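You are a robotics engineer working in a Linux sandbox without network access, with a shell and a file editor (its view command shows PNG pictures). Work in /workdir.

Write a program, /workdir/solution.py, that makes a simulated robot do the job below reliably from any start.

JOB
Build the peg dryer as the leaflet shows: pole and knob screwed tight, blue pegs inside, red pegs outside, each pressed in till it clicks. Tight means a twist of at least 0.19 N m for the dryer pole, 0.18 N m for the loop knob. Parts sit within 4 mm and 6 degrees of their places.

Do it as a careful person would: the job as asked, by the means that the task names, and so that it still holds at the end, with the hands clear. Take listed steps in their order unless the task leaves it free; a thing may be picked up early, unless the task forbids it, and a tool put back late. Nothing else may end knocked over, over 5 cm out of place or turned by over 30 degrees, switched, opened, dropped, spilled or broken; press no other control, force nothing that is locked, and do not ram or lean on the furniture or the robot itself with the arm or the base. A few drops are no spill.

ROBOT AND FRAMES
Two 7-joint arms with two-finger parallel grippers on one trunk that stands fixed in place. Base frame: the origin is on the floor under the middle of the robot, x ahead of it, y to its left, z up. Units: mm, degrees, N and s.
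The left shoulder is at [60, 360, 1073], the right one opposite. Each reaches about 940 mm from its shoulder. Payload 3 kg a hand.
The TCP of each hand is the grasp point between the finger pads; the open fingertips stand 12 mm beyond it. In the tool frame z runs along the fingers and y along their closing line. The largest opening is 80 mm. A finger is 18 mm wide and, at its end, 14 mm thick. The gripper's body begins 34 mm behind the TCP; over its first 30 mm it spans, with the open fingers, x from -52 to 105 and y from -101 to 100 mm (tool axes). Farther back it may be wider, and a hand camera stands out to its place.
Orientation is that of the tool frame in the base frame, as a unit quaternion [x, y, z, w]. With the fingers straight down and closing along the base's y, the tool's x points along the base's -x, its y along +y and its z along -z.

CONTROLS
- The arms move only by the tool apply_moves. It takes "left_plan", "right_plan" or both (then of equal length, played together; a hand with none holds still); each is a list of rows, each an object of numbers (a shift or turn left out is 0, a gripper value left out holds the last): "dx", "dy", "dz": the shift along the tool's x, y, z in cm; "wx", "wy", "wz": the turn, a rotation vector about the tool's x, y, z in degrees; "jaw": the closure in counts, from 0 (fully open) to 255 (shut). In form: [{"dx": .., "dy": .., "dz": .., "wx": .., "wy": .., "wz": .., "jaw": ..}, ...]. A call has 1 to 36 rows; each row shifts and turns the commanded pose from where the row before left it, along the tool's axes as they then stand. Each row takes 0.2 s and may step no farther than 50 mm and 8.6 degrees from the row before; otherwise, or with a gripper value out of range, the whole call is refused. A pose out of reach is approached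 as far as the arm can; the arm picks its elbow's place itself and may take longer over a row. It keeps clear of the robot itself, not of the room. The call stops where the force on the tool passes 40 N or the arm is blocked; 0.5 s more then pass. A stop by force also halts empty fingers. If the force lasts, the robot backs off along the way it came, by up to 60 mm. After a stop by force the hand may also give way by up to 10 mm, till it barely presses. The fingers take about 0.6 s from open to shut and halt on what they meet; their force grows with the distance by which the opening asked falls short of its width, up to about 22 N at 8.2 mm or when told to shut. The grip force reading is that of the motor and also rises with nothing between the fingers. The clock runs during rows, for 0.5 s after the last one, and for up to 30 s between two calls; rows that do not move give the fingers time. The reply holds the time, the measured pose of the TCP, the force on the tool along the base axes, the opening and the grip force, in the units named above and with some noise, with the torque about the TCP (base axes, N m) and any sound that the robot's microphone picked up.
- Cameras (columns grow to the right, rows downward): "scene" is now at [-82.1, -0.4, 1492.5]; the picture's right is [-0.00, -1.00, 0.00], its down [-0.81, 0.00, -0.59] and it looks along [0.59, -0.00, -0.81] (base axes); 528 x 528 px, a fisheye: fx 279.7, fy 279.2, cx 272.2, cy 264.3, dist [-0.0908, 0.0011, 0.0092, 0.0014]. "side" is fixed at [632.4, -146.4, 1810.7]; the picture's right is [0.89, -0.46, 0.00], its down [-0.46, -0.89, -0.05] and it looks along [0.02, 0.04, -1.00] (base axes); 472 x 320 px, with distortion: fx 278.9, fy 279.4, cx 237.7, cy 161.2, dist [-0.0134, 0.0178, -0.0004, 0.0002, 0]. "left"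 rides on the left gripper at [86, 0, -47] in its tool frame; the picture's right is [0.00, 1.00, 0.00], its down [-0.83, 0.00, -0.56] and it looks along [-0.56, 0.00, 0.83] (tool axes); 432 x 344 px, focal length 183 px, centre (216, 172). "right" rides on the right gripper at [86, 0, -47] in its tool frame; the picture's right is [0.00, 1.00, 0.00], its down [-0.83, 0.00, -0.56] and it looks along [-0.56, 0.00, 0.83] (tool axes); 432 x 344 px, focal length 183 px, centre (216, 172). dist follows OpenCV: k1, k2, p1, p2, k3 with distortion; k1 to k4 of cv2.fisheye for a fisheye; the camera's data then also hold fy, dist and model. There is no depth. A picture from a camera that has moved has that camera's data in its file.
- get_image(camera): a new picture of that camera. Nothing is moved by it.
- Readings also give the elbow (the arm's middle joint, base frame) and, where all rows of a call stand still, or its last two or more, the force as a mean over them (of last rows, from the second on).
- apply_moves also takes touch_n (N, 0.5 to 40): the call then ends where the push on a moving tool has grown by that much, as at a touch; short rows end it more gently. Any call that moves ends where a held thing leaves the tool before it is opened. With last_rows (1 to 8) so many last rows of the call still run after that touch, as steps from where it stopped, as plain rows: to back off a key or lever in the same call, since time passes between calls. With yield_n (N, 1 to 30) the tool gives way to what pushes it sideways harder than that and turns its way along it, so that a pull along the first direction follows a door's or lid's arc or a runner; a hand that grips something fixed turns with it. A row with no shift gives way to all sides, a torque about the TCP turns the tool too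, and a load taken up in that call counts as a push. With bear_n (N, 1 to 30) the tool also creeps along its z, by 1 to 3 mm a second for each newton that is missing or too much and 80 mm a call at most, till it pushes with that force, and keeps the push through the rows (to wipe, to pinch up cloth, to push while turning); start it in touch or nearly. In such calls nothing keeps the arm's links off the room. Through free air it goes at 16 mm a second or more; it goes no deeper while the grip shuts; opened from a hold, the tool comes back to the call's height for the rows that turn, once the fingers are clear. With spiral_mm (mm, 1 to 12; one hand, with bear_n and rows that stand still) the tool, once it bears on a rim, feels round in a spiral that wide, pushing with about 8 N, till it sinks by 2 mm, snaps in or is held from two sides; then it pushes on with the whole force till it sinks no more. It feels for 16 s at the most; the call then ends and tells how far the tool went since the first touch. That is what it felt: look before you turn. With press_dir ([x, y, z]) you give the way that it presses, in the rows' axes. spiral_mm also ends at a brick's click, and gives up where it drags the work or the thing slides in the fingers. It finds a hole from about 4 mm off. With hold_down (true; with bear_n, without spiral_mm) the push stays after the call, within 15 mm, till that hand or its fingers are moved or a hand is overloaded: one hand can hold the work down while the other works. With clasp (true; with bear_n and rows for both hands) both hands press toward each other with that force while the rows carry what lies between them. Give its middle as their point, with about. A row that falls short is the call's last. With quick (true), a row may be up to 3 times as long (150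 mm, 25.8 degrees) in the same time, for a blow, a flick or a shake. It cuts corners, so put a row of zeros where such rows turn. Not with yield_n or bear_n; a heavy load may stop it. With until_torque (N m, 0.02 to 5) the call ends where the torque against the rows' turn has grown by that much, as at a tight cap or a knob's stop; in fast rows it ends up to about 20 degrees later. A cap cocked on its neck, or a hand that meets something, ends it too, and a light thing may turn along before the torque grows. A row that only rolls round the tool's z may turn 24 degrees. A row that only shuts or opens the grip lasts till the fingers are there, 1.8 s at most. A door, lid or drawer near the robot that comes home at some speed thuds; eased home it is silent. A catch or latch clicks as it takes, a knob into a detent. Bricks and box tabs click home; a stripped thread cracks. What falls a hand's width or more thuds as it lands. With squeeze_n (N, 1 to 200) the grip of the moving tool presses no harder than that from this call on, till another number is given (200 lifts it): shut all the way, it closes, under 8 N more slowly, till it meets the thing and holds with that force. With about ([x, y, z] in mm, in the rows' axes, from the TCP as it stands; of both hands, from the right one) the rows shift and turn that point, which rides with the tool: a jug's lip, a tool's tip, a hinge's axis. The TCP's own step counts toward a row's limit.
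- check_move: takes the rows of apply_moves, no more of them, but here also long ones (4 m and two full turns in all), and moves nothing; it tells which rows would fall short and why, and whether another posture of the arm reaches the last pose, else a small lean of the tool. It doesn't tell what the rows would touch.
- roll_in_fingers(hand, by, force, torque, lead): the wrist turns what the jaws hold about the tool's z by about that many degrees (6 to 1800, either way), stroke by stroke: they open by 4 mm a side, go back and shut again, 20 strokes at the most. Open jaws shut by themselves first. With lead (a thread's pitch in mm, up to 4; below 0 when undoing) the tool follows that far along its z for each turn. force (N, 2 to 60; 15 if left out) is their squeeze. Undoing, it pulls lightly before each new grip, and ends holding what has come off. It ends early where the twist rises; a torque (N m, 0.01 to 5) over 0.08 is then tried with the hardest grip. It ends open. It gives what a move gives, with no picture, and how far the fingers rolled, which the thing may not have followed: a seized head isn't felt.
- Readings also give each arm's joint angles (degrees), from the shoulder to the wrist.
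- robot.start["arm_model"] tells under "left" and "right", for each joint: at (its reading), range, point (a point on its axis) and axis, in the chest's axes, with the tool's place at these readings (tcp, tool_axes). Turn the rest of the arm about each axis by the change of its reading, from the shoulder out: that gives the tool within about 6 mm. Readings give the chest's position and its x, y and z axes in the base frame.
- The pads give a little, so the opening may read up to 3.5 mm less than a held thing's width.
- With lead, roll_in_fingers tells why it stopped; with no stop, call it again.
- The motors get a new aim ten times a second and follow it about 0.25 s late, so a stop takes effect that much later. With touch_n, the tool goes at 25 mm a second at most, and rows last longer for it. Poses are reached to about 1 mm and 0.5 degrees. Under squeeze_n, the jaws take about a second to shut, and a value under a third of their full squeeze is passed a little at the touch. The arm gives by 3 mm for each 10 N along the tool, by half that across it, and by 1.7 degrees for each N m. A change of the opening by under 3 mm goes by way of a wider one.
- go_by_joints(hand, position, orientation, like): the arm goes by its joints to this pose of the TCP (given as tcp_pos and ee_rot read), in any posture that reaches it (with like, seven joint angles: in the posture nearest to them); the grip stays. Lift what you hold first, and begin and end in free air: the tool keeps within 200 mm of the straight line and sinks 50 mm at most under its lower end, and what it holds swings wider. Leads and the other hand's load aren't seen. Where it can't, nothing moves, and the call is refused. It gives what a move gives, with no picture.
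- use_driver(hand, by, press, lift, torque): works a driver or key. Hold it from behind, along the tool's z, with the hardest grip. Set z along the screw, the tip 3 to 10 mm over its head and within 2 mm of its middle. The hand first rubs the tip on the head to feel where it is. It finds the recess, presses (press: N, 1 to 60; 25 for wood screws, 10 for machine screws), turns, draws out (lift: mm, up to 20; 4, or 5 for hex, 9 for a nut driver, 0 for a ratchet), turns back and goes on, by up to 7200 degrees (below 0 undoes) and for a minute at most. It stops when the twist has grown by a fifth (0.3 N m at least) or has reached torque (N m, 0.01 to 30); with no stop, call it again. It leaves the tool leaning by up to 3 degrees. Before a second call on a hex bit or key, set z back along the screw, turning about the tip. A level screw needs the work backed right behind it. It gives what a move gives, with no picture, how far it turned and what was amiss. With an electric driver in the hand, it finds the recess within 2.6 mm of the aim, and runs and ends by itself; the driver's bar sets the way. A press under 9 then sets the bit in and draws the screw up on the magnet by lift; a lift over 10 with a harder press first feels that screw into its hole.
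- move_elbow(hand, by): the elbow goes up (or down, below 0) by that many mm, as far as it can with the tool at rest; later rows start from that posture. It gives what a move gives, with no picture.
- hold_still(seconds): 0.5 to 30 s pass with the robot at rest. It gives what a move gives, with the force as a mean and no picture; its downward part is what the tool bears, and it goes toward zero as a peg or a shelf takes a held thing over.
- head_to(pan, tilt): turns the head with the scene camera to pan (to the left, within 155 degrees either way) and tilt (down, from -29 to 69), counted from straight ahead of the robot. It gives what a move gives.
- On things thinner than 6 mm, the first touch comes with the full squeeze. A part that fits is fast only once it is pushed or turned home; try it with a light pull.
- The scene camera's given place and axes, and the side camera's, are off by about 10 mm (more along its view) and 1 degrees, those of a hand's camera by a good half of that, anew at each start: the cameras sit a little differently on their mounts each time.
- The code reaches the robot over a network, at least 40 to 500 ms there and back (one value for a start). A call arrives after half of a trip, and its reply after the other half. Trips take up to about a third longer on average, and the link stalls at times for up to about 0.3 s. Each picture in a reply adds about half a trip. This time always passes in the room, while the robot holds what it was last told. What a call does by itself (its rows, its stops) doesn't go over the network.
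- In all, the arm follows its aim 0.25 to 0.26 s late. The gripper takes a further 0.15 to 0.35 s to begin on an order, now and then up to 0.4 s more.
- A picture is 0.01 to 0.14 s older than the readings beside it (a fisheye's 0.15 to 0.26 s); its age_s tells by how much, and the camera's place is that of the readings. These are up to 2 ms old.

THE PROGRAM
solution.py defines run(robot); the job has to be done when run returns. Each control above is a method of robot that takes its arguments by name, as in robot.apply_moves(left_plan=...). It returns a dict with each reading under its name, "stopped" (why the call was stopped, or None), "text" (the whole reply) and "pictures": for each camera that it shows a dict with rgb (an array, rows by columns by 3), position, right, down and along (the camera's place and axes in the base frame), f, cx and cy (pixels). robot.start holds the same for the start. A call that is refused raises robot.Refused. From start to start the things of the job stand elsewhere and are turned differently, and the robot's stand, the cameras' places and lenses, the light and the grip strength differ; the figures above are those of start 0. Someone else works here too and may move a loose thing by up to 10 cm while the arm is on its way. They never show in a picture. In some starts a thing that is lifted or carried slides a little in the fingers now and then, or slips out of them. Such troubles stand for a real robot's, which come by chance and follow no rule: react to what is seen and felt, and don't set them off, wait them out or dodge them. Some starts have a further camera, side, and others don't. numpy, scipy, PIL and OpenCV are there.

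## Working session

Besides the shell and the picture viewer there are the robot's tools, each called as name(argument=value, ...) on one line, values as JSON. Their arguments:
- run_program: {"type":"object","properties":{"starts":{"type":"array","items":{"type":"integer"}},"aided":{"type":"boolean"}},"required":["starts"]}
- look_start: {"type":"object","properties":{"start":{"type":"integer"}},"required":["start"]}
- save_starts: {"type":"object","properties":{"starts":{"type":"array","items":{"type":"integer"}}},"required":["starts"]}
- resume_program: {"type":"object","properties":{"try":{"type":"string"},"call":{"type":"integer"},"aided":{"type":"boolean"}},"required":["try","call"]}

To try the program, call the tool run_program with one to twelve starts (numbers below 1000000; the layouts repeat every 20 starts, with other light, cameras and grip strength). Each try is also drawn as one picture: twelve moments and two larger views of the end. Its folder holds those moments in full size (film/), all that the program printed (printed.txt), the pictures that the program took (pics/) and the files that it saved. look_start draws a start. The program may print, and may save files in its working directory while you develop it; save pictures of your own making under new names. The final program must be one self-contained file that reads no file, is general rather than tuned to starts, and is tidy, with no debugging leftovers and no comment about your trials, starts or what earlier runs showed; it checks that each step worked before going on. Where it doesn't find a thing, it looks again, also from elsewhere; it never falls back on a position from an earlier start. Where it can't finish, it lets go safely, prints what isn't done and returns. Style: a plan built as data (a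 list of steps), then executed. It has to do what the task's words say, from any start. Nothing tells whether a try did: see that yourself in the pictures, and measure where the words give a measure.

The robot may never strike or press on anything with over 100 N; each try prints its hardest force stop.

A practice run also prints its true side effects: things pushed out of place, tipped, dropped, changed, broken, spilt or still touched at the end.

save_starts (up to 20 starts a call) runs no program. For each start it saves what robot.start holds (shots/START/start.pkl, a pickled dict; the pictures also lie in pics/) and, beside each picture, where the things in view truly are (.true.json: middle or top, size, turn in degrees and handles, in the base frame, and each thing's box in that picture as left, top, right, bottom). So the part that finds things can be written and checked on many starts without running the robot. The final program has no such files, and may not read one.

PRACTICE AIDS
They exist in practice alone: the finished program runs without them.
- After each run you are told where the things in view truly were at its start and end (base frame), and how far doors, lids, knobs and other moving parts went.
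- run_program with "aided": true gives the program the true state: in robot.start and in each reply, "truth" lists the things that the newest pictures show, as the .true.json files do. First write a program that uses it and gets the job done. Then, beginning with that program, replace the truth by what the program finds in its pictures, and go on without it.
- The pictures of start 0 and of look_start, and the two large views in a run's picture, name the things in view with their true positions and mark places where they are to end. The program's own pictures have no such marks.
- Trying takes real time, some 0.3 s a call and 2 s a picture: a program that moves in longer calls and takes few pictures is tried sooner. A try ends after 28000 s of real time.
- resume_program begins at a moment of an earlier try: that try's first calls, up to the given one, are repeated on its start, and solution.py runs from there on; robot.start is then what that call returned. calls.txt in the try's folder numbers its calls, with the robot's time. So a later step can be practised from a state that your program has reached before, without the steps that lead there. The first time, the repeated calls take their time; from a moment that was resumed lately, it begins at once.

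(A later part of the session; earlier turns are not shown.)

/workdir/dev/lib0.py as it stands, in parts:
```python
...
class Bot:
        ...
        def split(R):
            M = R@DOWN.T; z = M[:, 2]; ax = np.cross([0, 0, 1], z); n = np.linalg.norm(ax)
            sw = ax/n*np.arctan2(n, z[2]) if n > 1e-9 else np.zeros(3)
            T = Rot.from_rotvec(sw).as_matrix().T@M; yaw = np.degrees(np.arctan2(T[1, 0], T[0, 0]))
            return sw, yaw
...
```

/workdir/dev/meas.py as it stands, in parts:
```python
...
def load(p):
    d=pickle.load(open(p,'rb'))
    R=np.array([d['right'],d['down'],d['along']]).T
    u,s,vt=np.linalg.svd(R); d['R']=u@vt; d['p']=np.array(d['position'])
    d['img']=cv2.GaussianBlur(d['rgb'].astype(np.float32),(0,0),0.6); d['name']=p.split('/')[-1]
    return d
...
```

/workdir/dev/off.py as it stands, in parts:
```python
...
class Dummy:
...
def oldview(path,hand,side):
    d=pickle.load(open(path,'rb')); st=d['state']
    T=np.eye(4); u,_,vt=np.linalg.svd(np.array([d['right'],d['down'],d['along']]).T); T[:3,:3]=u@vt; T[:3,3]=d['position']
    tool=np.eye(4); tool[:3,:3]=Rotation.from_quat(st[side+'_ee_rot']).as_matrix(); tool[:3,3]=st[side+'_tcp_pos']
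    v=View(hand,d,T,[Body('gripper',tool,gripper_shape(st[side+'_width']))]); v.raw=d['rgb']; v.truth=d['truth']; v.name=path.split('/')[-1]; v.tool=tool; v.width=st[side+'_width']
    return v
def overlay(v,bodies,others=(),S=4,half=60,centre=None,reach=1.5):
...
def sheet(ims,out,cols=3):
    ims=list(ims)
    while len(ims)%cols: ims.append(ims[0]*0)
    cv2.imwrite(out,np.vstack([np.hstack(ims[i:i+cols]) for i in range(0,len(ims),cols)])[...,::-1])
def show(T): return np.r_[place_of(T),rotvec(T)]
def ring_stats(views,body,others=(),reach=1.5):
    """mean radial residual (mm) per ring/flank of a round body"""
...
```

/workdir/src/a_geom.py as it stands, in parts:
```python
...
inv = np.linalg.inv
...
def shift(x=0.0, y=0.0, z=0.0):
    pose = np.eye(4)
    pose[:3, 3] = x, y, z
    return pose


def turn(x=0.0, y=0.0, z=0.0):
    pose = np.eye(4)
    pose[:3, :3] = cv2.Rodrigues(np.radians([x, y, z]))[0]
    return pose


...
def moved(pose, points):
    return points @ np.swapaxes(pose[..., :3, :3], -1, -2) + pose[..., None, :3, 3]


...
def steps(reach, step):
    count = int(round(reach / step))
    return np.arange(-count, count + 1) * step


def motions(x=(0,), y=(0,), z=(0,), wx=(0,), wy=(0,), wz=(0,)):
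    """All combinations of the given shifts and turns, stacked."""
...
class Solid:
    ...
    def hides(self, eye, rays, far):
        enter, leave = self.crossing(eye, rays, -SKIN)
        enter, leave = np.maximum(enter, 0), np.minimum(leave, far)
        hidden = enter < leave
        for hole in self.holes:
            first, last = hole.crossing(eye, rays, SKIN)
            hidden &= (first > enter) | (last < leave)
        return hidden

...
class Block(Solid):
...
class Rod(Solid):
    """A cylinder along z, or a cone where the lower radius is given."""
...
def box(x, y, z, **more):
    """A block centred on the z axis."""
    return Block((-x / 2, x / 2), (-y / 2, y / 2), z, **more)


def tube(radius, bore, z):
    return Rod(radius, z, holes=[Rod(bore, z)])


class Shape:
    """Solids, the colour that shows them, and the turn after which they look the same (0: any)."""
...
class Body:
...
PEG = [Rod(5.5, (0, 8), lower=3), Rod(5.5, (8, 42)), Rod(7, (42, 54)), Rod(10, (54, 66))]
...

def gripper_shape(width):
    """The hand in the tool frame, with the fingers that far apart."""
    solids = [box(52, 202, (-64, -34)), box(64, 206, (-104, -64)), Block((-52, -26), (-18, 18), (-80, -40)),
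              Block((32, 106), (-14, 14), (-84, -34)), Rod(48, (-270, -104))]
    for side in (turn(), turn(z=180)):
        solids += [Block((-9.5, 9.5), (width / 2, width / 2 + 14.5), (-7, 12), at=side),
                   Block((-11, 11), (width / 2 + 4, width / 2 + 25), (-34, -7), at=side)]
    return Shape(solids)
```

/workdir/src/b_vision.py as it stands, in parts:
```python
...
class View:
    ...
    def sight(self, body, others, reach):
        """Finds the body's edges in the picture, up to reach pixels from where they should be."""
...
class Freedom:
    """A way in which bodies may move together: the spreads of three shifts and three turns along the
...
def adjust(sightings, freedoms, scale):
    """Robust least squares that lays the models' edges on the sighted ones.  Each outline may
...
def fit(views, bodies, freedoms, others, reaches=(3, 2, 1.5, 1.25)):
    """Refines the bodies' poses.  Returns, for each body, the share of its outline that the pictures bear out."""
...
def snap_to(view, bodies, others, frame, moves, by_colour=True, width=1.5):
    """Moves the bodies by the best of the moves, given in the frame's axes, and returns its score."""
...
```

```bash
cd /workdir; python3 - <<'EOF'
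import re
p='src/a_geom.py'; s=open(p).read()
s=s.replace("""        enter, leave = np.maximum(enter, 0), np.minimum(leave, far)
        hidden = enter < leave
""","""        leave = np.minimum(leave, far)
        hidden = (enter > 0) & (enter < leave)
""")
open(p,'w').write(s)
EOF
sed -i '/^for v in V: print/d;/^for t in V\[0\].truth/d' dev/t1.py; python3 dev/t1.py
```

```text
hub0.pkl 0.57 [np.float64(0.59), np.float64(0.47)] [array([633.07, 140.11, 740.3 ,   0.46]), array([632.77, 239.02, 739.88,   0.08])] 0.05s
hub1.pkl 0.51 [np.float64(0.71), np.float64(0.37)] [array([629.16, 144.59, 740.32,   0.04]), array([628.52, 238.13, 742.21,  -0.  ])] 0.04s
hub2.pkl 0.62 [np.float64(0.65), np.float64(0.43)] [array([629.92, 142.69, 739.93,   0.19]), array([629.52, 238.78, 742.24,   0.  ])] 0.04s
hub3.pkl 0.56 [np.float64(0.35), np.float64(0.38)] [array([628.21, 146.78, 748.47,  -0.17]), array([627.45, 239.12, 745.16,   0.  ])] 0.04s
hub4.pkl 0.68 [np.float64(0.37), np.float64(0.63)] [array([631.33, 141.89, 739.82,   0.01]), array([631.57, 239.66, 742.29,   0.14])] 0.04s
hub5.pkl 0.68 [np.float64(0.38), np.float64(0.58)] [array([631.25, 141.8 , 739.45,   0.17]), array([631.44, 240.32, 741.8 ,  -0.07])] 0.04s
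disc0.pkl 0.69 [np.float64(0.4), np.float64(0.66)] [array([631.28, 141.69, 739.42,   0.18]), array([631.41, 240.15, 741.83,   0.02])] 0.04s
disc1.pkl 0.69 [np.float64(0.4), np.float64(0.62)] [array([631.17, 142.07, 739.62,   0.04]), array([631.05, 240.63, 741.8 ,  -0.1 ])] 0.04s
disc2.pkl 0.69 [np.float64(0.42), np.float64(0.4)] [array([631.12, 141.62, 740.09,   0.04]), array([631.04, 239.28, 743.05,   0.06])] 0.04s
knob0.pkl 0.86 [np.float64(0.94), np.float64(0.59)] [array([628.49, 144.99, 743.78,  -0.44]), array([630.21, 245.47, 746.42,   0.03])] 0.05s
arm0.pkl 0.44 [np.float64(0.0), np.float64(0.65)] [array([631.5 , 146.22, 749.28,  -0.1 ]), array([634.25, 240.44, 745.22,   0.01])] 0.02s
[-0.03  2.94 -8.92  0.33  0.36  0.11]
mount [ 0.58  2.62 -9.46  0.15  0.24 -0.02] [array([630.22, 145.99, 748.25,  -0.  ,  -0.  ,   0.17]), array([629.85, 240.81, 748.25,  -0.  ,  -0.  ,   3.74])] dict_values([np.float64(0.9214175654853621), np.float64(0.7497507477567298)])
[ 0.55  2.6  -9.35  0.13  0.25  0.01  0.    0.    0.  ]
  r   6.5 z   0.0 n   63 w 0.66  dr  0.59 dz  0.39  mad 0.48
  r   6.5 z   9.0 n  207 w 0.99  dr -0.01 dz -0.51  mad 0.26
  r  27.0 z  -1.0 n   60 w 0.98  dr -0.21 dz -0.00  mad 0.33
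  r  27.0 z   0.0 n  311 w 0.76  dr -0.51 dz  0.72  mad 0.32
  r  27.0 z   9.0 n  701 w 0.99  dr -0.10 dz -0.41  mad 0.26
[0, 1, 2, 3] mount [-0.29  3.3  -9.41  0.46  0.54 -0.57] [array([630.09, 145.96, 747.97,  -0.  ,  -0.  ,   0.74]), array([628.68, 241.24, 747.97,  -0.  ,  -0.  ,   0.74])] dict_values([np.float64(0.9225473321858864), np.float64(0.7241379310344828)])
[0, 2, 4, 5] mount [ 6.08  4.47 -0.72  0.6  -0.14 -0.4 ] [array([636.22, 144.46, 740.34,  -0.  ,  -0.  ,   0.48]), array([625.39, 244.8 , 740.34,  -0.  ,  -0.  ,   5.87])] dict_values([np.float64(0.4288461538461538), np.float64(0.398989898989899)])
[6, 7, 8, 0] mount [-1.03 -0.55 -1.86  0.46  0.3   0.46] [array([631.34, 139.72, 739.2 ,  -0.  ,  -0.  ,  -0.2 ]), array([631.49, 240.45, 739.2 ,  -0.  ,  -0.  ,   3.48])] dict_values([np.float64(0.4418604651162791), np.float64(0.7356948228882834)])
[0, 1, 2, 3, 4, 5] mount [ 0.15  2.23 -9.46  0.03  0.41 -0.44] [array([630.19, 145.97, 748.18,  -0.  ,  -0.  ,   0.62]), array([629.09, 240.85, 748.18,  -0.  ,  -0.  ,  -1.78])] dict_values([np.float64(0.9178921568627451), np.float64(0.7532679738562091)])
```

View /workdir/pics/a.png

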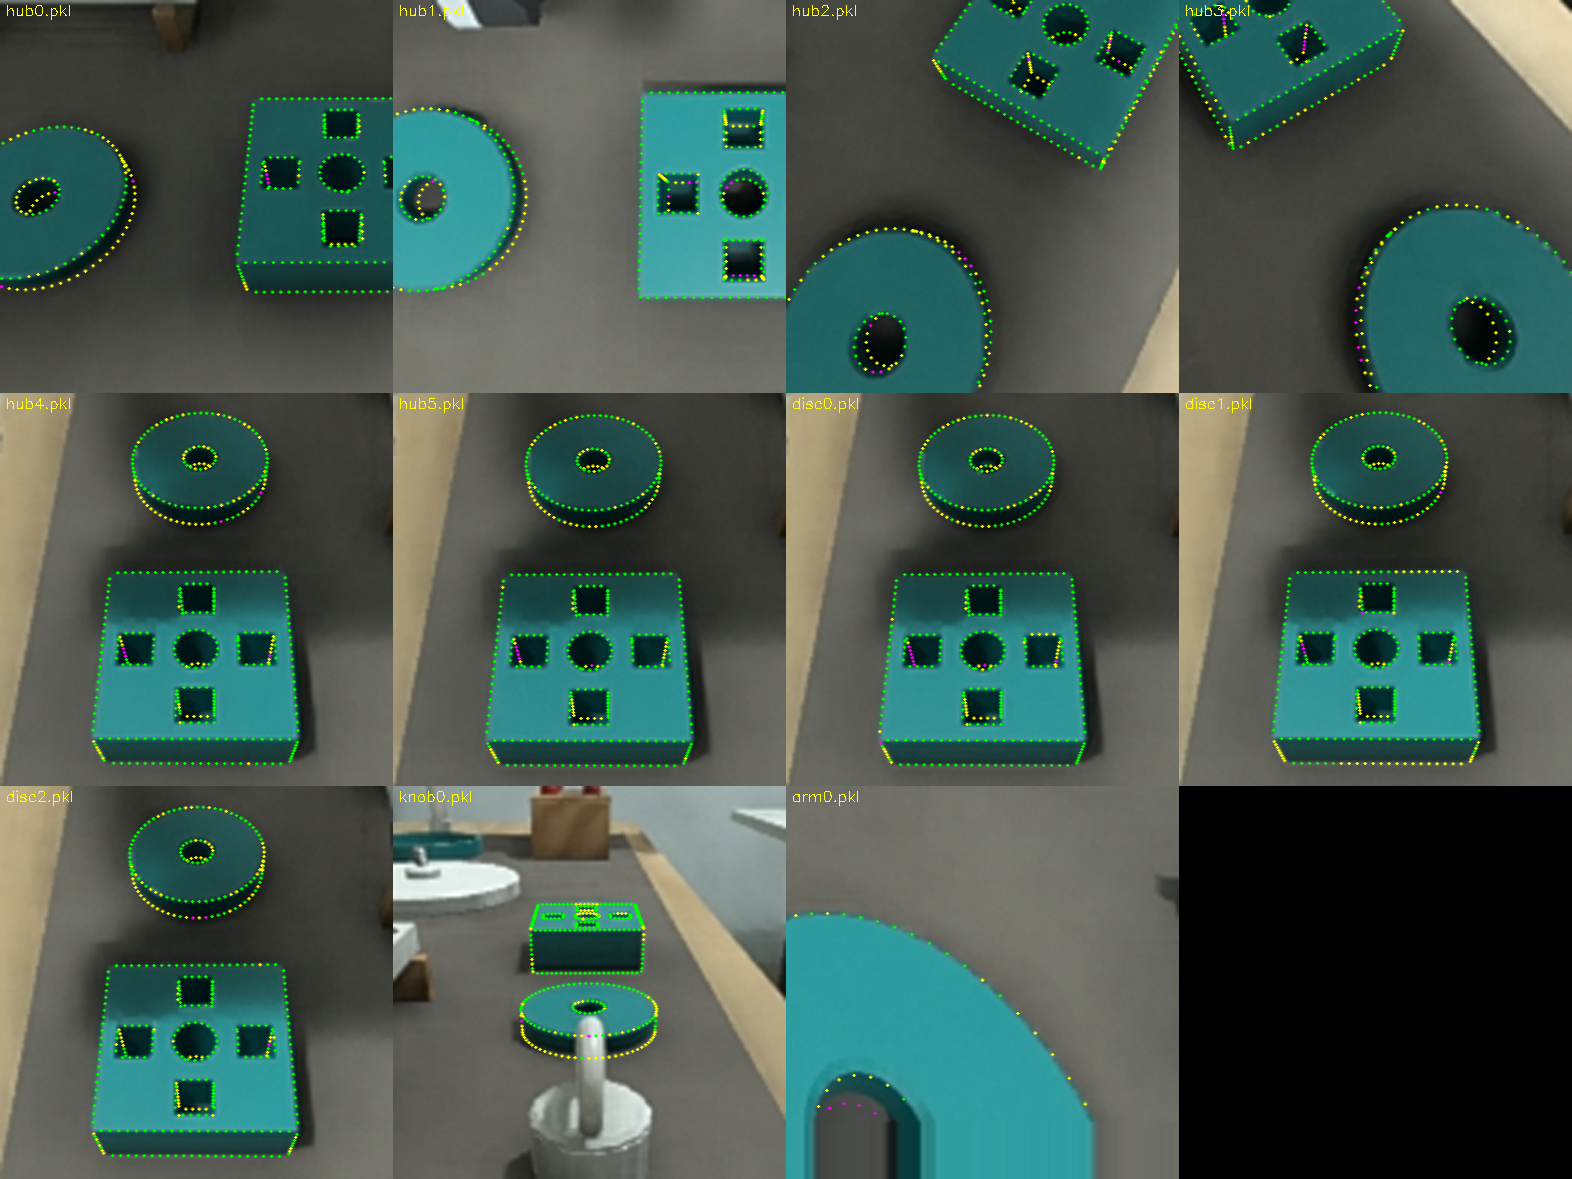

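```bash
cd /workdir; cat >> src/b_vision.py <<'EOF'
def sight_frame(view, point):
    """A frame at the point whose z runs along the line of sight."""
    ray = moved(inv(view.pose), point[None])[0]
    axis = np.cross([0, 0, 1], ray / norm(ray))
    frame = view.pose @ turn(*np.degrees(axis * np.arcsin(norm(axis)) / (norm(axis) + 1e-9)))
    frame[:3, 3] = point
    return frame


def fit_mount(views, bodies, others):
    """Finds how the camera sits on its hand, from pictures of bodies that stand on one table."""
    sightings = []
    for view in views:
        for body in bodies:
            home = body.pose
            snap_to(view, [body], others, sight_frame(view, body.middle),
                    motions(steps(20, 2), steps(20, 2), steps(18, 6)), width=2.5)
            if fit([view], [body], [Freedom([body], body.pose, [3, 3, 3, 0, 0, 3])], others)[body] > 0.5:
                sightings.append(view.sight(body, others, 1.5))
            body.pose = home
    if len({seen.view for seen in sightings}) < 3:
        return False
    freedoms = [Freedom([], None, [8, 8, 8, 1, 1, 1]), Freedom(bodies, np.eye(4), [0, 0, 20, 0, 0, 0])]
    freedoms += [Freedom([body], body.pose, [20, 20, 0, 0, 0, 10]) for body in bodies]
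    for scale in (10, 3, 1):
        adjust(sightings, freedoms, scale)
    return np.median(list(fit(views, bodies, freedoms, others).values())) > 0.55


EOF
cat > dev/t2.py <<'EOF'
exec(open('dev/off.py').read())
L=Dummy(); D='runs/007_start6/'
V=[oldview(D+n+'.pkl',L,'left') for n in 'hub0 hub1 hub2 hub3 hub4 hub5 disc0 disc1 disc2 knob0 arm0'.split()]
for sub in ([0,1,2,3],[0,2,4,5],[6,7,8,0],[0,1,2,3,4,5],range(11)):
    L.mount=np.eye(4); B=[Body('hub',shift(630,145,749)),Body('disc',shift(630,240,749))]
    t=time.time(); ok=fit_mount([V[i] for i in sub],B,B); print(sub,ok,show(L.mount),[show(b.pose)[[0,1,2,5]] for b in B],time.time()-t)
R=Dummy()
V=[oldview(D+n+'.pkl',R,'right') for n in 'peg0 peg1 peg2 peg3 peg4 peg5 pegside'.split()]+[oldview('runs/008_start6/'+n+'.pkl',R,'right') for n in 'dish0 dish1 dish2 pole0 pole1 pole2 pole3 rfoot0 rfoot1'.split()]
for v in V: print(v.name,show(v.tool@turn(y=180)))
col='red blue blue blue red blue red red'.split()
for sub in (range(7),):
    R.mount=np.eye(4); B=[Body(c+' peg',shift(x,y,757)) for c,(x,y) in zip(col,itertools.product((622,667),(-217,-262,-307,-352)))]
    rack=Body('rack',shift(644.5,-284.5,749),Shape([box(90,180,(0,62))]))
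    t=time.time(); ok=fit_mount([V[i] for i in sub],B,B+[rack]); print(sub,ok,show(R.mount),[show(b.pose)[:3] for b in B],time.time()-t)
sheet([overlay(v,B,[rack],half=None,S=1.2) for v in V[:9]],'pics/a.png',3)
EOF
python3 dev/t2.py
```

```text
[0, 1, 2, 3] True [-0.18  3.38 -9.39  0.49  0.5  -0.46] [array([630.1 , 145.97, 747.96,   0.62]), array([628.86, 241.26, 747.96,  -1.61])] 0.6098566055297852
[0, 2, 4, 5] True [-0.57  1.32 -8.2  -0.07  0.64 -0.4 ] [array([630.25, 146.  , 746.84,   0.67]), array([628.96, 240.95, 746.84,  -1.21])] 0.4599323272705078
[6, 7, 8, 0] True [ 0.39 -2.14 -2.31  0.06  0.14  0.35] [array([630.47, 145.68, 739.78,  -0.16]), array([630.55, 240.41, 739.78,   0.41])] 0.45668816566467285
[0, 1, 2, 3, 4, 5] True [ 0.07  2.27 -9.51  0.04  0.44 -0.51] [array([630.19, 145.97, 748.21,   0.69]), array([628.97, 240.9 , 748.21,   3.56])] 0.6908676624298096
range(0, 11) True [ 0.6   2.61 -9.43  0.15  0.23 -0.01] [array([630.21, 145.99, 748.23,   0.15]), array([629.86, 240.8 , 748.23,  -3.81])] 1.2068114280700684
peg0.pkl [ 641.2  -284.2   908.4     0.      0.11    0.  ]
peg1.pkl [ 682.8  -286.1   890.8     0.     27.77    0.12]
peg2.pkl [ 650.4  -275.6   908.1    -5.29    9.13   60.07]
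peg3.pkl [ 646.7 -287.6  908.8    0.    -0.   120.1]
peg4.pkl [ 646.3  -287.6   909.1     2.62    4.46 -101.96]
peg5.pkl [ 645.   -286.1   908.9     2.49    4.33 -101.89]
pegside.pkl [ 644.1  -284.8   907.8     2.62    3.67 -101.4 ]
dish0.pkl [ 800.   -226.2   870.2     0.      0.34    0.  ]
dish1.pkl [ 755.   -224.8   851.5     0.12  -25.65   -0.23]
dish2.pkl [ 794.3  -255.1   865.      4.27   -9.24   50.12]
pole0.pkl [ 782.6  -395.1   968.7    -0.24  -49.54    0.24]
pole1.pkl [ 821.5  -395.1   991.6    -0.23  -20.28   -0.23]
pole2.pkl [ 730.2  -394.6   945.7     0.23  -34.91    0.12]
pole3.pkl [ 808.   -377.8   984.2   -10.53  -28.51  -39.39]
rfoot0.pkl [730.9  -35.2  843.4    5.47 -19.44  29.57]
rfoot1.pkl [741.1  -31.2  874.9    0.     0.46  30.13]
range(0, 7) True [ 0.43 -1.48 -7.93 -0.34 -0.76  0.1 ] [array([ 623.22, -217.56,  754.8 ]), array([ 622.74, -262.74,  754.8 ]), array([ 622.31, -307.94,  754.8 ]), array([ 621.86, -353.21,  754.8 ]), array([ 668.44, -217.95,  754.8 ]), array([ 668.02, -263.11,  754.8 ]), array([ 667.61, -308.42,  754.8 ]), array([ 667.22, -353.71,  754.8 ])] 3.2978477478027344
```

View /workdir/pics/a.png

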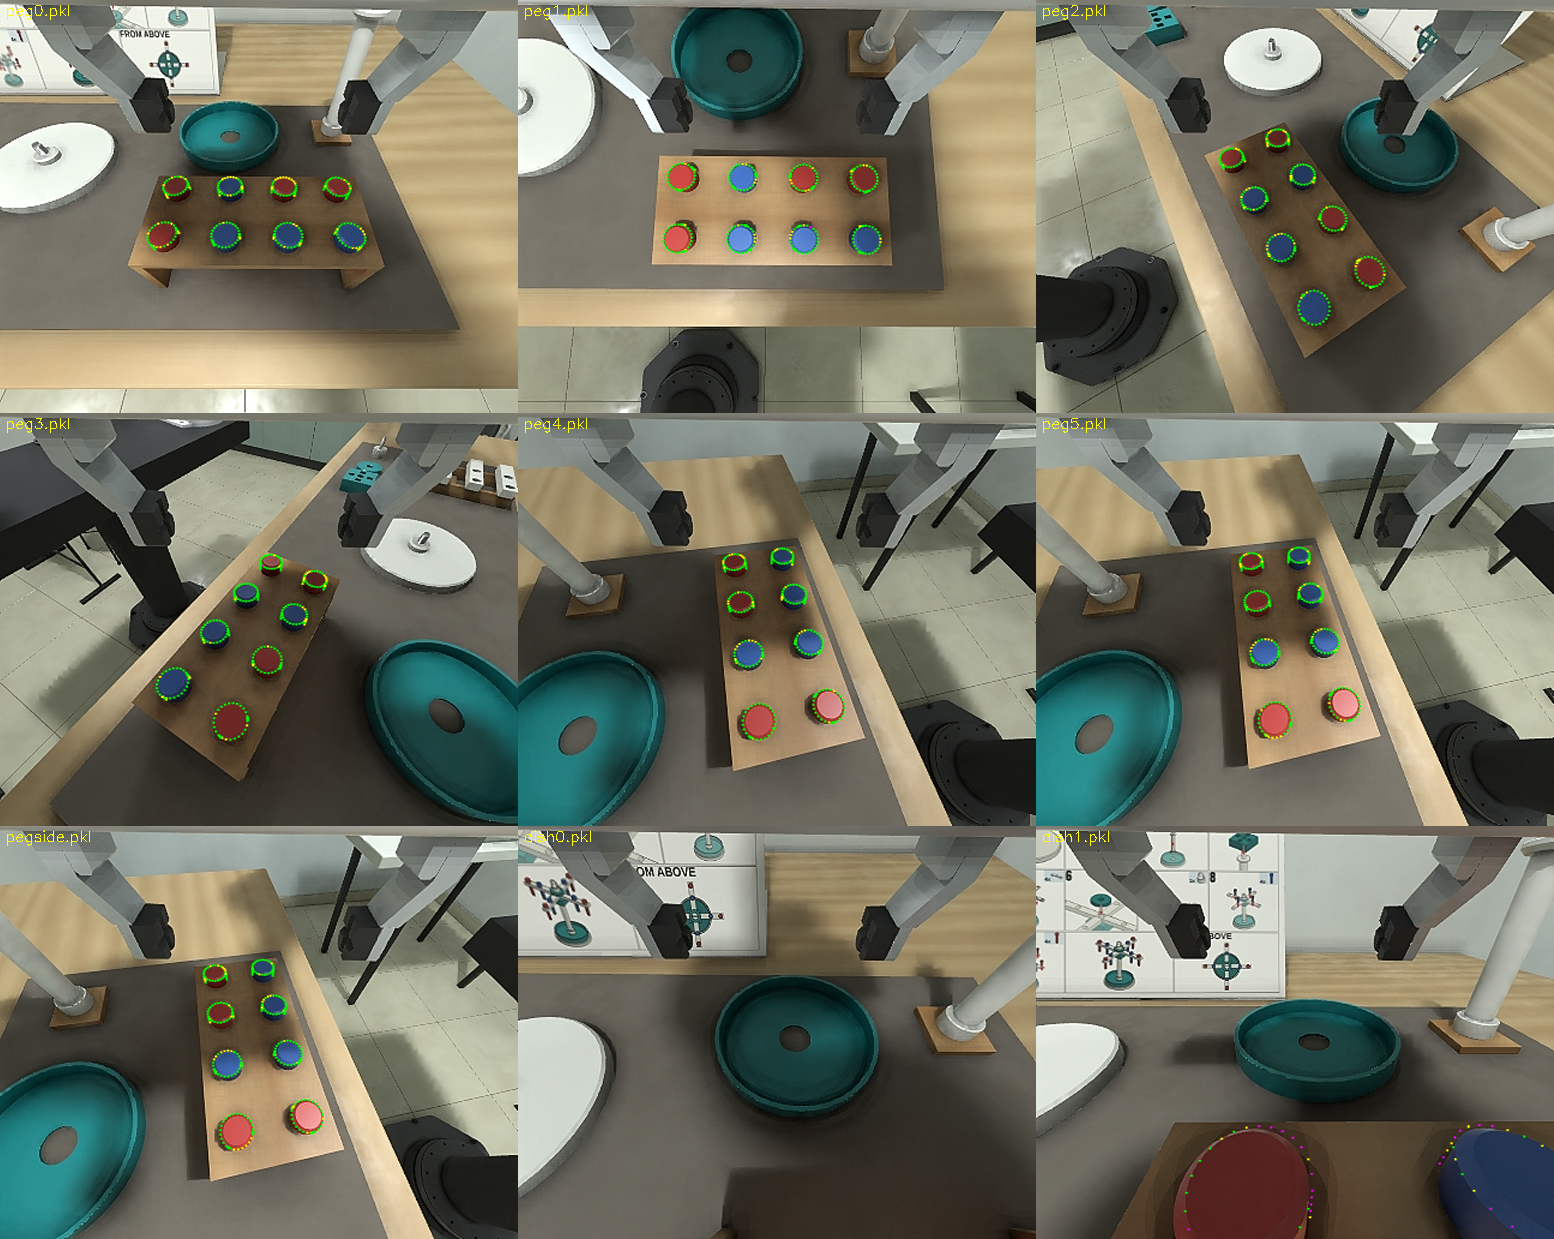

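```bash
cd /workdir; cat > dev/t3.py <<'EOF'
exec(open('dev/off.py').read())
D='runs/007_start6/'
R=Dummy()
V=[oldview(D+n+'.pkl',R,'right') for n in 'peg0 peg1 peg2 peg3 peg4'.split()]+[oldview('runs/008_start6/'+n+'.pkl',R,'right') for n in 'dish0 dish1 dish2 pole0 pole1 pole2 pole3 rfoot0 rfoot1'.split()]
col='red blue blue blue red blue red red'.split()
P=[Body(c+' peg',shift(x,y,757)) for c,(x,y) in zip(col,itertools.product((622,667),(-217,-262,-307,-352)))]
rack=Body('rack',shift(644.5,-284.5,749),Shape([box(90,180,(0,62))]))
dish=Body('dish',shift(820,-245,749)); foot=Body('foot',shift(760,-20,749)); pole=Body('pole',shift(830,-395,757))
B=P+[dish,foot,pole]; O=B+[rack]
print(fit_mount(V,B,O),show(R.mount))
F=[Freedom([],None,[8,8,8,1,1,1]),Freedom(P,np.eye(4),[0,0,2,0,0,0])]+[Freedom([b],b.pose,[2,2,2*(b not in P),0,0,0]) for b in B]
print(fit(V,B,F,O).values(),show(R.mount))
for b in B: print(b.kind,show(b.pose)[:3])
pickle.dump(R.mount,open('dev/mountR.pkl','wb'))
for b in (dish,foot,pole,P[1],P[4]): print(b.kind); ring_stats(V,b,O,2)
sheet([overlay(V[i],[b],O,half=h,S=520/(2*h+1)) for i,b,h in ((5,dish,80),(6,dish,80),(12,foot,95),(8,pole,120),(9,pole,100),(10,pole,120))],'pics/a.png',3)
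EOF
python3 dev/t3.py
```

```text
True [-0.45 -1.6  -7.05 -0.42 -0.48 -0.39]
dict_values([np.float64(0.9538461538461539), np.float64(0.9333333333333333), np.float64(0.9568345323741008), np.float64(0.9558823529411765), np.float64(0.8775510204081632), np.float64(0.8768115942028986), np.float64(0.9153846153846154), np.float64(0.916030534351145), np.float64(0.8563829787234043), np.float64(0.7419804741980475), np.float64(0.8208215297450425)]) [-0.42 -1.76 -6.98 -0.42 -0.48 -0.38]
red peg [ 622.7  -218.18  755.02]
blue peg [ 622.66 -263.13  755.02]
blue peg [ 622.64 -308.05  755.02]
blue peg [ 622.61 -353.06  755.02]
red peg [ 667.71 -218.09  755.02]
blue peg [ 667.72 -263.27  755.02]
red peg [ 667.71 -308.09  755.02]
red peg [ 667.68 -353.13  755.02]
dish [ 820.43 -245.61  748.68]
foot [760.31 -20.69 747.4 ]
pole [ 830.28 -395.74  756.68]
dish
  r  15.0 z   0.0 n  186 w 1.00  dr -0.52 dz  3.13  mad 0.22
  r  15.0 z   3.0 n  359 w 1.00  dr -0.28 dz  0.02  mad 0.17
  r  66.5 z   0.0 n   42 w 1.00  dr -0.09 dz  0.98  mad 0.27
  r  66.5 z   3.0 n  899 w 0.77  dr  0.04 dz -0.01  mad 0.25
  r  66.5 z  18.0 n 1581 w 1.00  dr -0.12 dz -0.10  mad 0.19
  r  70.0 z  -1.0 n  140 w 0.99  dr -0.21 dz -0.00  mad 0.40
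  r  70.0 z   0.0 n  731 w 0.77  dr -0.08 dz  0.68  mad 0.23
  r  70.0 z  18.0 n 1656 w 1.00  dr -0.17 dz -0.33  mad 0.29
foot
  r   5.0 z  -1.0 n   60 w 0.94  dr -0.19 dz -0.00  mad 0.21
  r   5.0 z  22.0 n   71 w 0.98  dr -0.17 dz  1.05  mad 1.05
  r   5.0 z  36.0 n  120 w 0.98  dr -0.25 dz  0.66  mad 0.41
  r  14.0 z  -1.0 n   39 w 0.98  dr -0.28 dz -0.00  mad 0.48
  r  14.0 z  14.0 n  128 w 1.00  dr -0.51 dz  1.24  mad 0.18
  r  14.0 z  22.0 n  196 w 0.98  dr  0.05 dz -0.34  mad 0.23
  r  76.0 z  -1.0 n   60 w 1.00  dr -0.12 dz  0.00  mad 0.22
  r  76.0 z   0.0 n  604 w 0.89  dr -0.25 dz  2.29  mad 0.25
  r  76.0 z  14.0 n 1225 w 1.00  dr  0.01 dz -0.21  mad 0.26
pole
  r   4.0 z  -1.0 n   48 w 1.00  dr -0.33 dz  0.00  mad 0.22
  r   4.0 z 182.0 n   59 w 1.00  dr  0.29 dz -0.45  mad 0.20
  r   4.0 z 197.0 n   66 w 0.98  dr -0.78 dz -0.02  mad 0.42
  r   6.0 z  -1.0 n  128 w 0.91  dr -0.16 dz  0.00  mad 0.31
  r   6.0 z 140.0 n   44 w 0.89  dr  0.10 dz  0.31  mad 0.20
  r   6.0 z 182.0 n   65 w 0.83  dr -1.42 dz -0.53  mad 0.31
  r  11.0 z  -1.0 n  654 w 0.98  dr -0.06 dz -0.00  mad 0.20
  r  11.0 z  12.0 n  138 w 0.96  dr  0.25 dz -0.76  mad 0.88
  r  15.0 z  -1.0 n   68 w 0.98  dr  0.90 dz -0.00  mad 0.27
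  r  15.0 z   0.0 n  183 w 0.99  dr  0.83 dz  1.04  mad 0.21
  r  15.0 z  12.0 n  248 w 0.97  dr  0.80 dz  2.78  mad 0.27
  r  18.0 z  -1.0 n    8 w 1.00  dr  0.05 dz  0.00  mad 0.36
  r  18.0 z 136.0 n   99 w 0.87  dr -0.31 dz  0.81  mad 0.45
  r  18.0 z 140.0 n  160 w 0.98  dr  0.01 dz  0.03  mad 0.28
blue peg
  r  10.0 z  -1.0 n   40 w 1.00  dr -0.11 dz  0.00  mad 0.16
  r  10.0 z  66.0 n  125 w 1.00  dr  0.03 dz -0.14  mad 0.21
red peg
  r  10.0 z  -1.0 n   44 w 0.97  dr  0.05 dz -0.00  mad 0.43
  r  10.0 z  66.0 n  142 w 0.97  dr  0.03 dz  0.01  mad 0.23
```

View /workdir/pics/a.png

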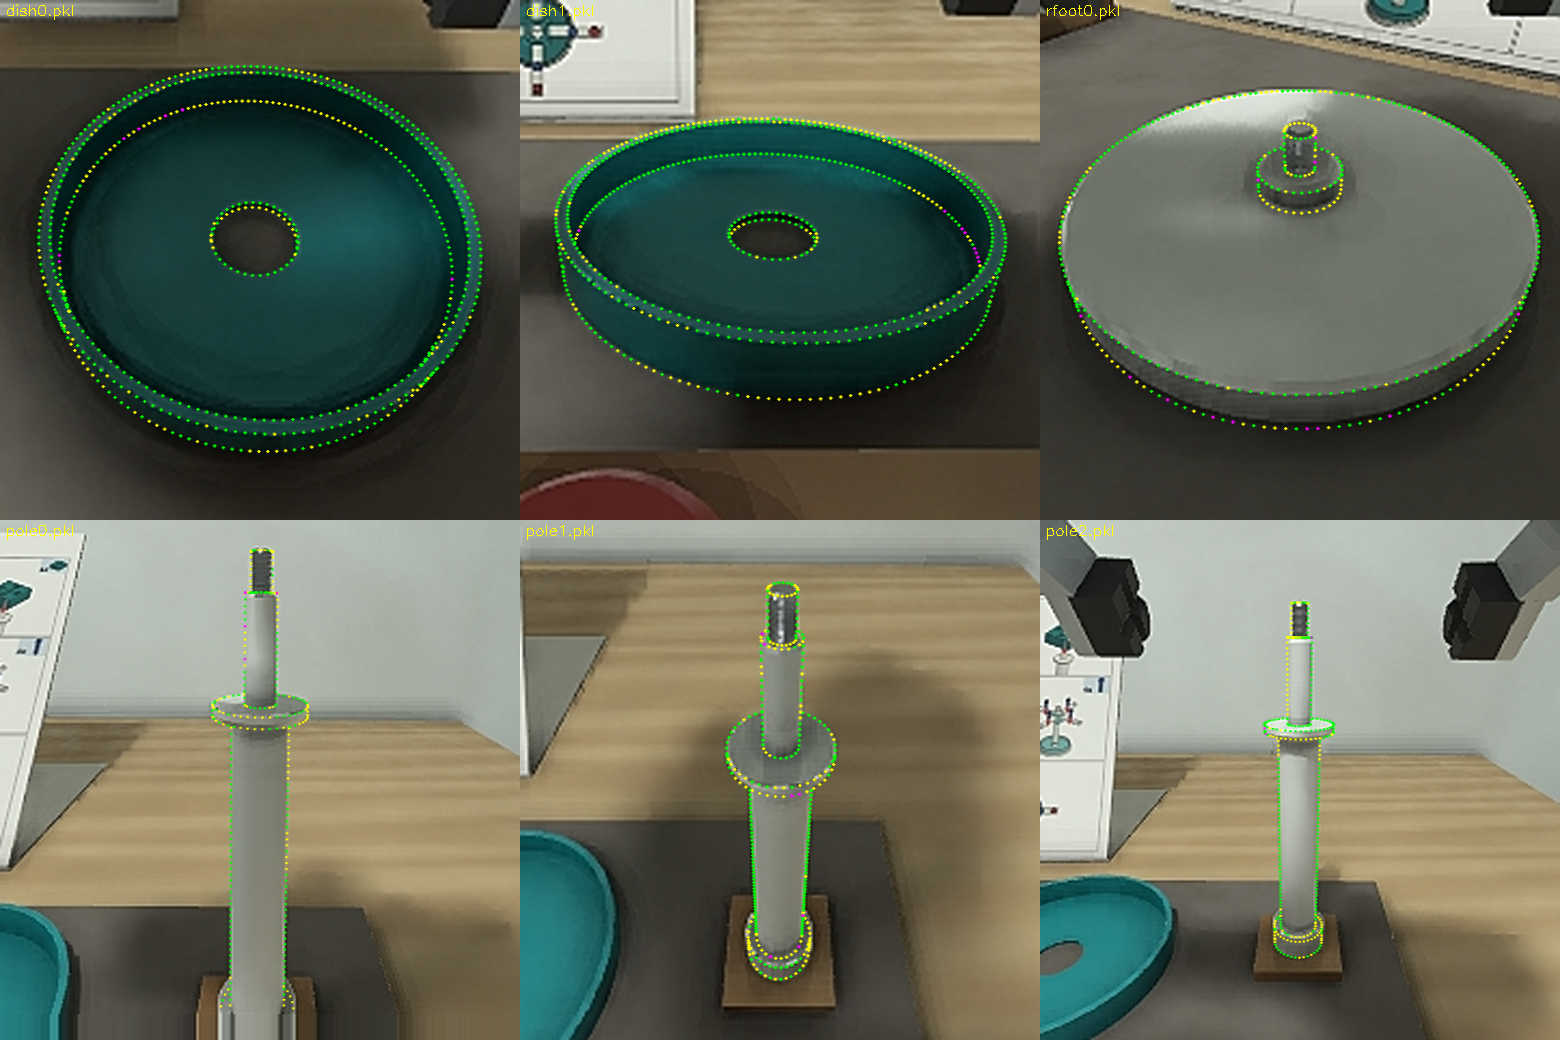

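```bash
cd /workdir; python3 - <<'EOF'
p='src/a_geom.py'; s=open(p).read()
a=s.index('PEG = ['); b=s.index('def gripper_shape')
s=s[:a]+'''PEG = [Rod(5.5, (0, 8), lower=3), Rod(5.5, (8, 42)), Rod(7, (42, 54)), Rod(10, (54, 64.3))]
SOCKETS = [box(10.8, 10.8, (0, 22), at=turn(z=a) @ shift(18)) for a in (0, 90, 180, 270)]
LOOP = shift(z=27) @ turn(x=90)
SHAPES = {
    "foot": Shape([Rod(76, (0.8, 12.4)), Rod(13.8, (14, 20.5)), Rod(4.8, (21.8, 35.4))], "white"),
    "dish": Shape([tube(69.9, 66.4, (0.5, 17.8)), tube(66.4, 14.8, (1.5, 3))], "teal"),
    "pole": Shape([Rod(15.9, (0.8, 14.6)), Rod(11, (16, 134)), Rod(18, (137, 139.8)), Rod(5.9, (140, 180.5)),
                   Rod(3.7, (181.5, 196.5))], "white"),
    "hub": Shape([box(56, 56, (0, 22), holes=SOCKETS + [Rod(6.5, (0, 22))])], "teal", 90),
    "arm": Shape([Block((-6, 116), (-11, 11), (17, 29), holes=[Rod(7.4, (17, 29), at=shift(x)) for x in (55, 101)]),
                  box(10, 10, (0, 17))], "white", 360),
    "disc": Shape([tube(26.8, 6.5, (0.6, 8.5))], "teal"),
    "knob": Shape([Rod(15, (0.5, 17.5)), Rod(15.5, (-2, 2), at=LOOP, holes=[Rod(10.5, (-2, 2), at=LOOP)])], "white", 180),
    "blue peg": Shape(PEG, "blue"),
    "red peg": Shape(PEG, "red"),
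}


'''+s[b:]
open(p,'w').write(s)
EOF
cat > dev/t4.py <<'EOF'
exec(open('dev/off.py').read())
R=Dummy(); L=Dummy(); R.mount=pickle.load(open('dev/mountR.pkl','rb')); L.mount=pickle.load(open('dev/mountL.pkl','rb'))
ims=[]
V=[oldview('runs/007_start6/'+n+'.pkl',L,'left') for n in 'arm0 arm1 arm2 arm3 arm4 knob0 knob1 knob2 knob3 hub2 hub3'.split()]
A=[Body('arm',shift(x,316,751.3)@turn(z=-90)) for x in (717,769,821,873)]; K=Body('knob',shift(630,331,748.3)@turn(z=-90)); B=A+[K]
print(fit(V,B,[Freedom([b],b.pose,[2,2,2,0,0,2]) for b in B],B).values())
for b in B: print(show(b.pose))
ring_stats(V,K,B,2)
ims+=[overlay(V[i],[b],B,half=h,S=390/(2*h+1)) for i,b,h in ((0,A[0],97),(1,A[0],97),(2,A[0],97),(3,A[0],97),(5,K,45),(6,K,45),(7,K,45),(8,K,45))]
for n,k in (('peg0C','blue'),('peg0D','blue'),('peg1C','red'),('peg2C','red')):
    v=oldview('runs/016_start6/'+n+'.pkl',R,'right'); p=Body(k+' peg',v.tool@turn(y=180)@shift(z=-69.5))
    fr=v.tool@turn(y=180); s=snap_to(v,[p],[],fr,motions(steps(4,1),steps(2,1),steps(4,1),wy=steps(6,2)))
    print(n,s,fit([v],[p],[Freedom([p],fr,[1,1,1,1,2,0])],[]).values(),show(inv(fr)@p.pose)); ring_stats([v],p,[],2)
    ims.append(overlay(v,[p],[],half=55,S=390/111))
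sheet([i[:389,:389] for i in ims],'pics/a.png',4)
EOF
python3 dev/t4.py
```

```text
dict_values([np.float64(0.9351117519826965), np.float64(0.947136563876652), np.float64(0.9221674876847291), np.float64(0.9089709762532981), np.float64(0.6496350364963503)])
[716.99 316.11 751.71   0.    -0.   -89.93]
[769.05 316.19 751.58   0.    -0.   -89.89]
[821.15 316.24 751.53   0.     0.   -89.96]
[873.18 316.28 751.41   0.    -0.   -89.84]
[630.11 330.8  748.56   0.    -0.   -89.72]
  r   2.4 z  -1.0 n   50 w 0.97  dr  0.09 dz -0.87  mad 0.43
  r   4.2 z  -1.0 n   17 w 0.98  dr  0.62 dz -0.06  mad 0.70
  r   4.3 z  -1.0 n   32 w 0.92  dr -0.17 dz -1.03  mad 0.44
  r   6.3 z  -1.0 n   41 w 0.89  dr  0.58 dz -0.42  mad 0.55
  r   6.5 z  -1.0 n   32 w 0.91  dr -0.76 dz  0.03  mad 0.76
  r   8.1 z  -1.0 n   43 w 0.93  dr  0.07 dz -0.33  mad 0.94
  r   8.7 z  -1.0 n   32 w 0.92  dr -0.58 dz -0.73  mad 0.38
  r   9.5 z  -1.0 n   43 w 0.92  dr -0.32 dz -0.83  mad 0.89
  r  10.4 z  -1.0 n   43 w 0.83  dr -0.25 dz  1.21  mad 0.91
  r  10.7 z  -1.0 n   50 w 0.84  dr -0.00 dz -1.07  mad 0.81
  r  12.4 z  -1.0 n   50 w 0.92  dr -0.11 dz -0.44  mad 0.89
  r  13.8 z  -1.0 n   52 w 0.90  dr -0.34 dz -0.15  mad 0.85
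  r  14.8 z  -1.0 n   51 w 0.92  dr -0.03 dz -1.84  mad 0.69
  r  15.0 z  -1.0 n  103 w 0.94  dr  0.11 dz -1.26  mad 0.26
  r  15.0 z   0.5 n  153 w 0.85  dr  0.03 dz  0.32  mad 0.24
  r  15.0 z  17.5 n  247 w 0.98  dr  0.18 dz  0.28  mad 0.27
  r  15.4 z  -1.0 n   54 w 0.92  dr -0.62 dz -0.89  mad 0.70
  r  15.6 z  -1.0 n   27 w 0.86  dr -0.72 dz  0.00  mad 0.36
peg0C 0.96751875 dict_values([np.float64(0.7441860465116279)]) [ -4.11   0.18 -69.42   0.35   1.96   0.01]
  r   3.0 z   0.0 n   13 w 0.68  dr  0.20 dz -0.73  mad 0.61
  r   5.5 z  -1.0 n   24 w 1.00  dr  0.42 dz  0.00  mad 0.26
  r   5.5 z   8.0 n   22 w 0.89  dr -0.02 dz -0.73  mad 0.60
  r   7.0 z  -1.0 n    4 w 1.00  dr  0.09 dz -0.00  mad 0.58
  r   7.0 z  42.0 n   11 w 0.85  dr -0.14 dz  0.05  mad 0.16
  r  10.0 z  54.0 n   11 w 0.88  dr -0.10 dz -0.15  mad 0.21
  r  10.0 z  64.3 n   18 w 0.78  dr  0.57 dz -0.29  mad 0.52
peg0D 0.9569241 dict_values([np.float64(0.7011494252873564)]) [ -0.22   0.43 -71.62   0.06   0.81  -0.  ]
  r   3.0 z   0.0 n   13 w 0.87  dr  0.23 dz -0.21  mad 0.32
  r   5.5 z  -1.0 n   24 w 1.00  dr  0.55 dz -0.00  mad 0.26
  r   5.5 z   8.0 n   22 w 0.83  dr  0.37 dz -0.36  mad 0.56
  r   7.0 z  -1.0 n    4 w 1.00  dr -0.05 dz -0.00  mad 0.70
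  r   7.0 z  42.0 n   11 w 0.85  dr -0.24 dz -0.74  mad 0.20
  r  10.0 z  54.0 n   11 w 0.81  dr -0.07 dz -0.07  mad 0.12
  r  10.0 z  64.3 n   18 w 0.84  dr  0.46 dz  0.05  mad 0.36
peg1C 0.9229393 dict_values([np.float64(0.611764705882353)]) [ -0.54  -1.37 -70.68  -0.88   0.89  -0.02]
  r   3.0 z   0.0 n   13 w 0.88  dr  0.37 dz  0.34  mad 0.68
  r   5.5 z  -1.0 n   24 w 0.98  dr  0.62 dz -0.00  mad 0.31
  r   5.5 z   8.0 n   22 w 0.70  dr  0.15 dz -0.82  mad 0.36
  r   7.0 z  -1.0 n    4 w 1.00  dr -0.25 dz -0.00  mad 0.28
  r   7.0 z  42.0 n   11 w 0.81  dr -0.08 dz -0.21  mad 0.29
  r  10.0 z  54.0 n   11 w 0.85  dr -0.20 dz -0.18  mad 0.17
  r  10.0 z  64.3 n   18 w 0.80  dr  0.49 dz  0.04  mad 0.23
peg2C 0.89020884 dict_values([np.float64(0.7294117647058823)]) [  3.76  -1.16 -67.71  -0.36   0.3   -0.  ]
  r   3.0 z   0.0 n   13 w 0.79  dr  0.14 dz  0.54  mad 0.30
  r   5.5 z  -1.0 n   24 w 0.99  dr  0.35 dz  0.00  mad 0.24
  r   5.5 z   8.0 n   22 w 0.76  dr  0.12 dz -0.95  mad 0.15
  r   7.0 z  -1.0 n    6 w 1.00  dr -0.25 dz -0.00  mad 0.29
  r   7.0 z  42.0 n   11 w 0.85  dr -0.42 dz -0.22  mad 0.36
  r  10.0 z  54.0 n    9 w 0.78  dr -0.17 dz -0.03  mad 0.19
  r  10.0 z  64.3 n   17 w 0.75  dr  0.40 dz -0.13  mad 0.39
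```

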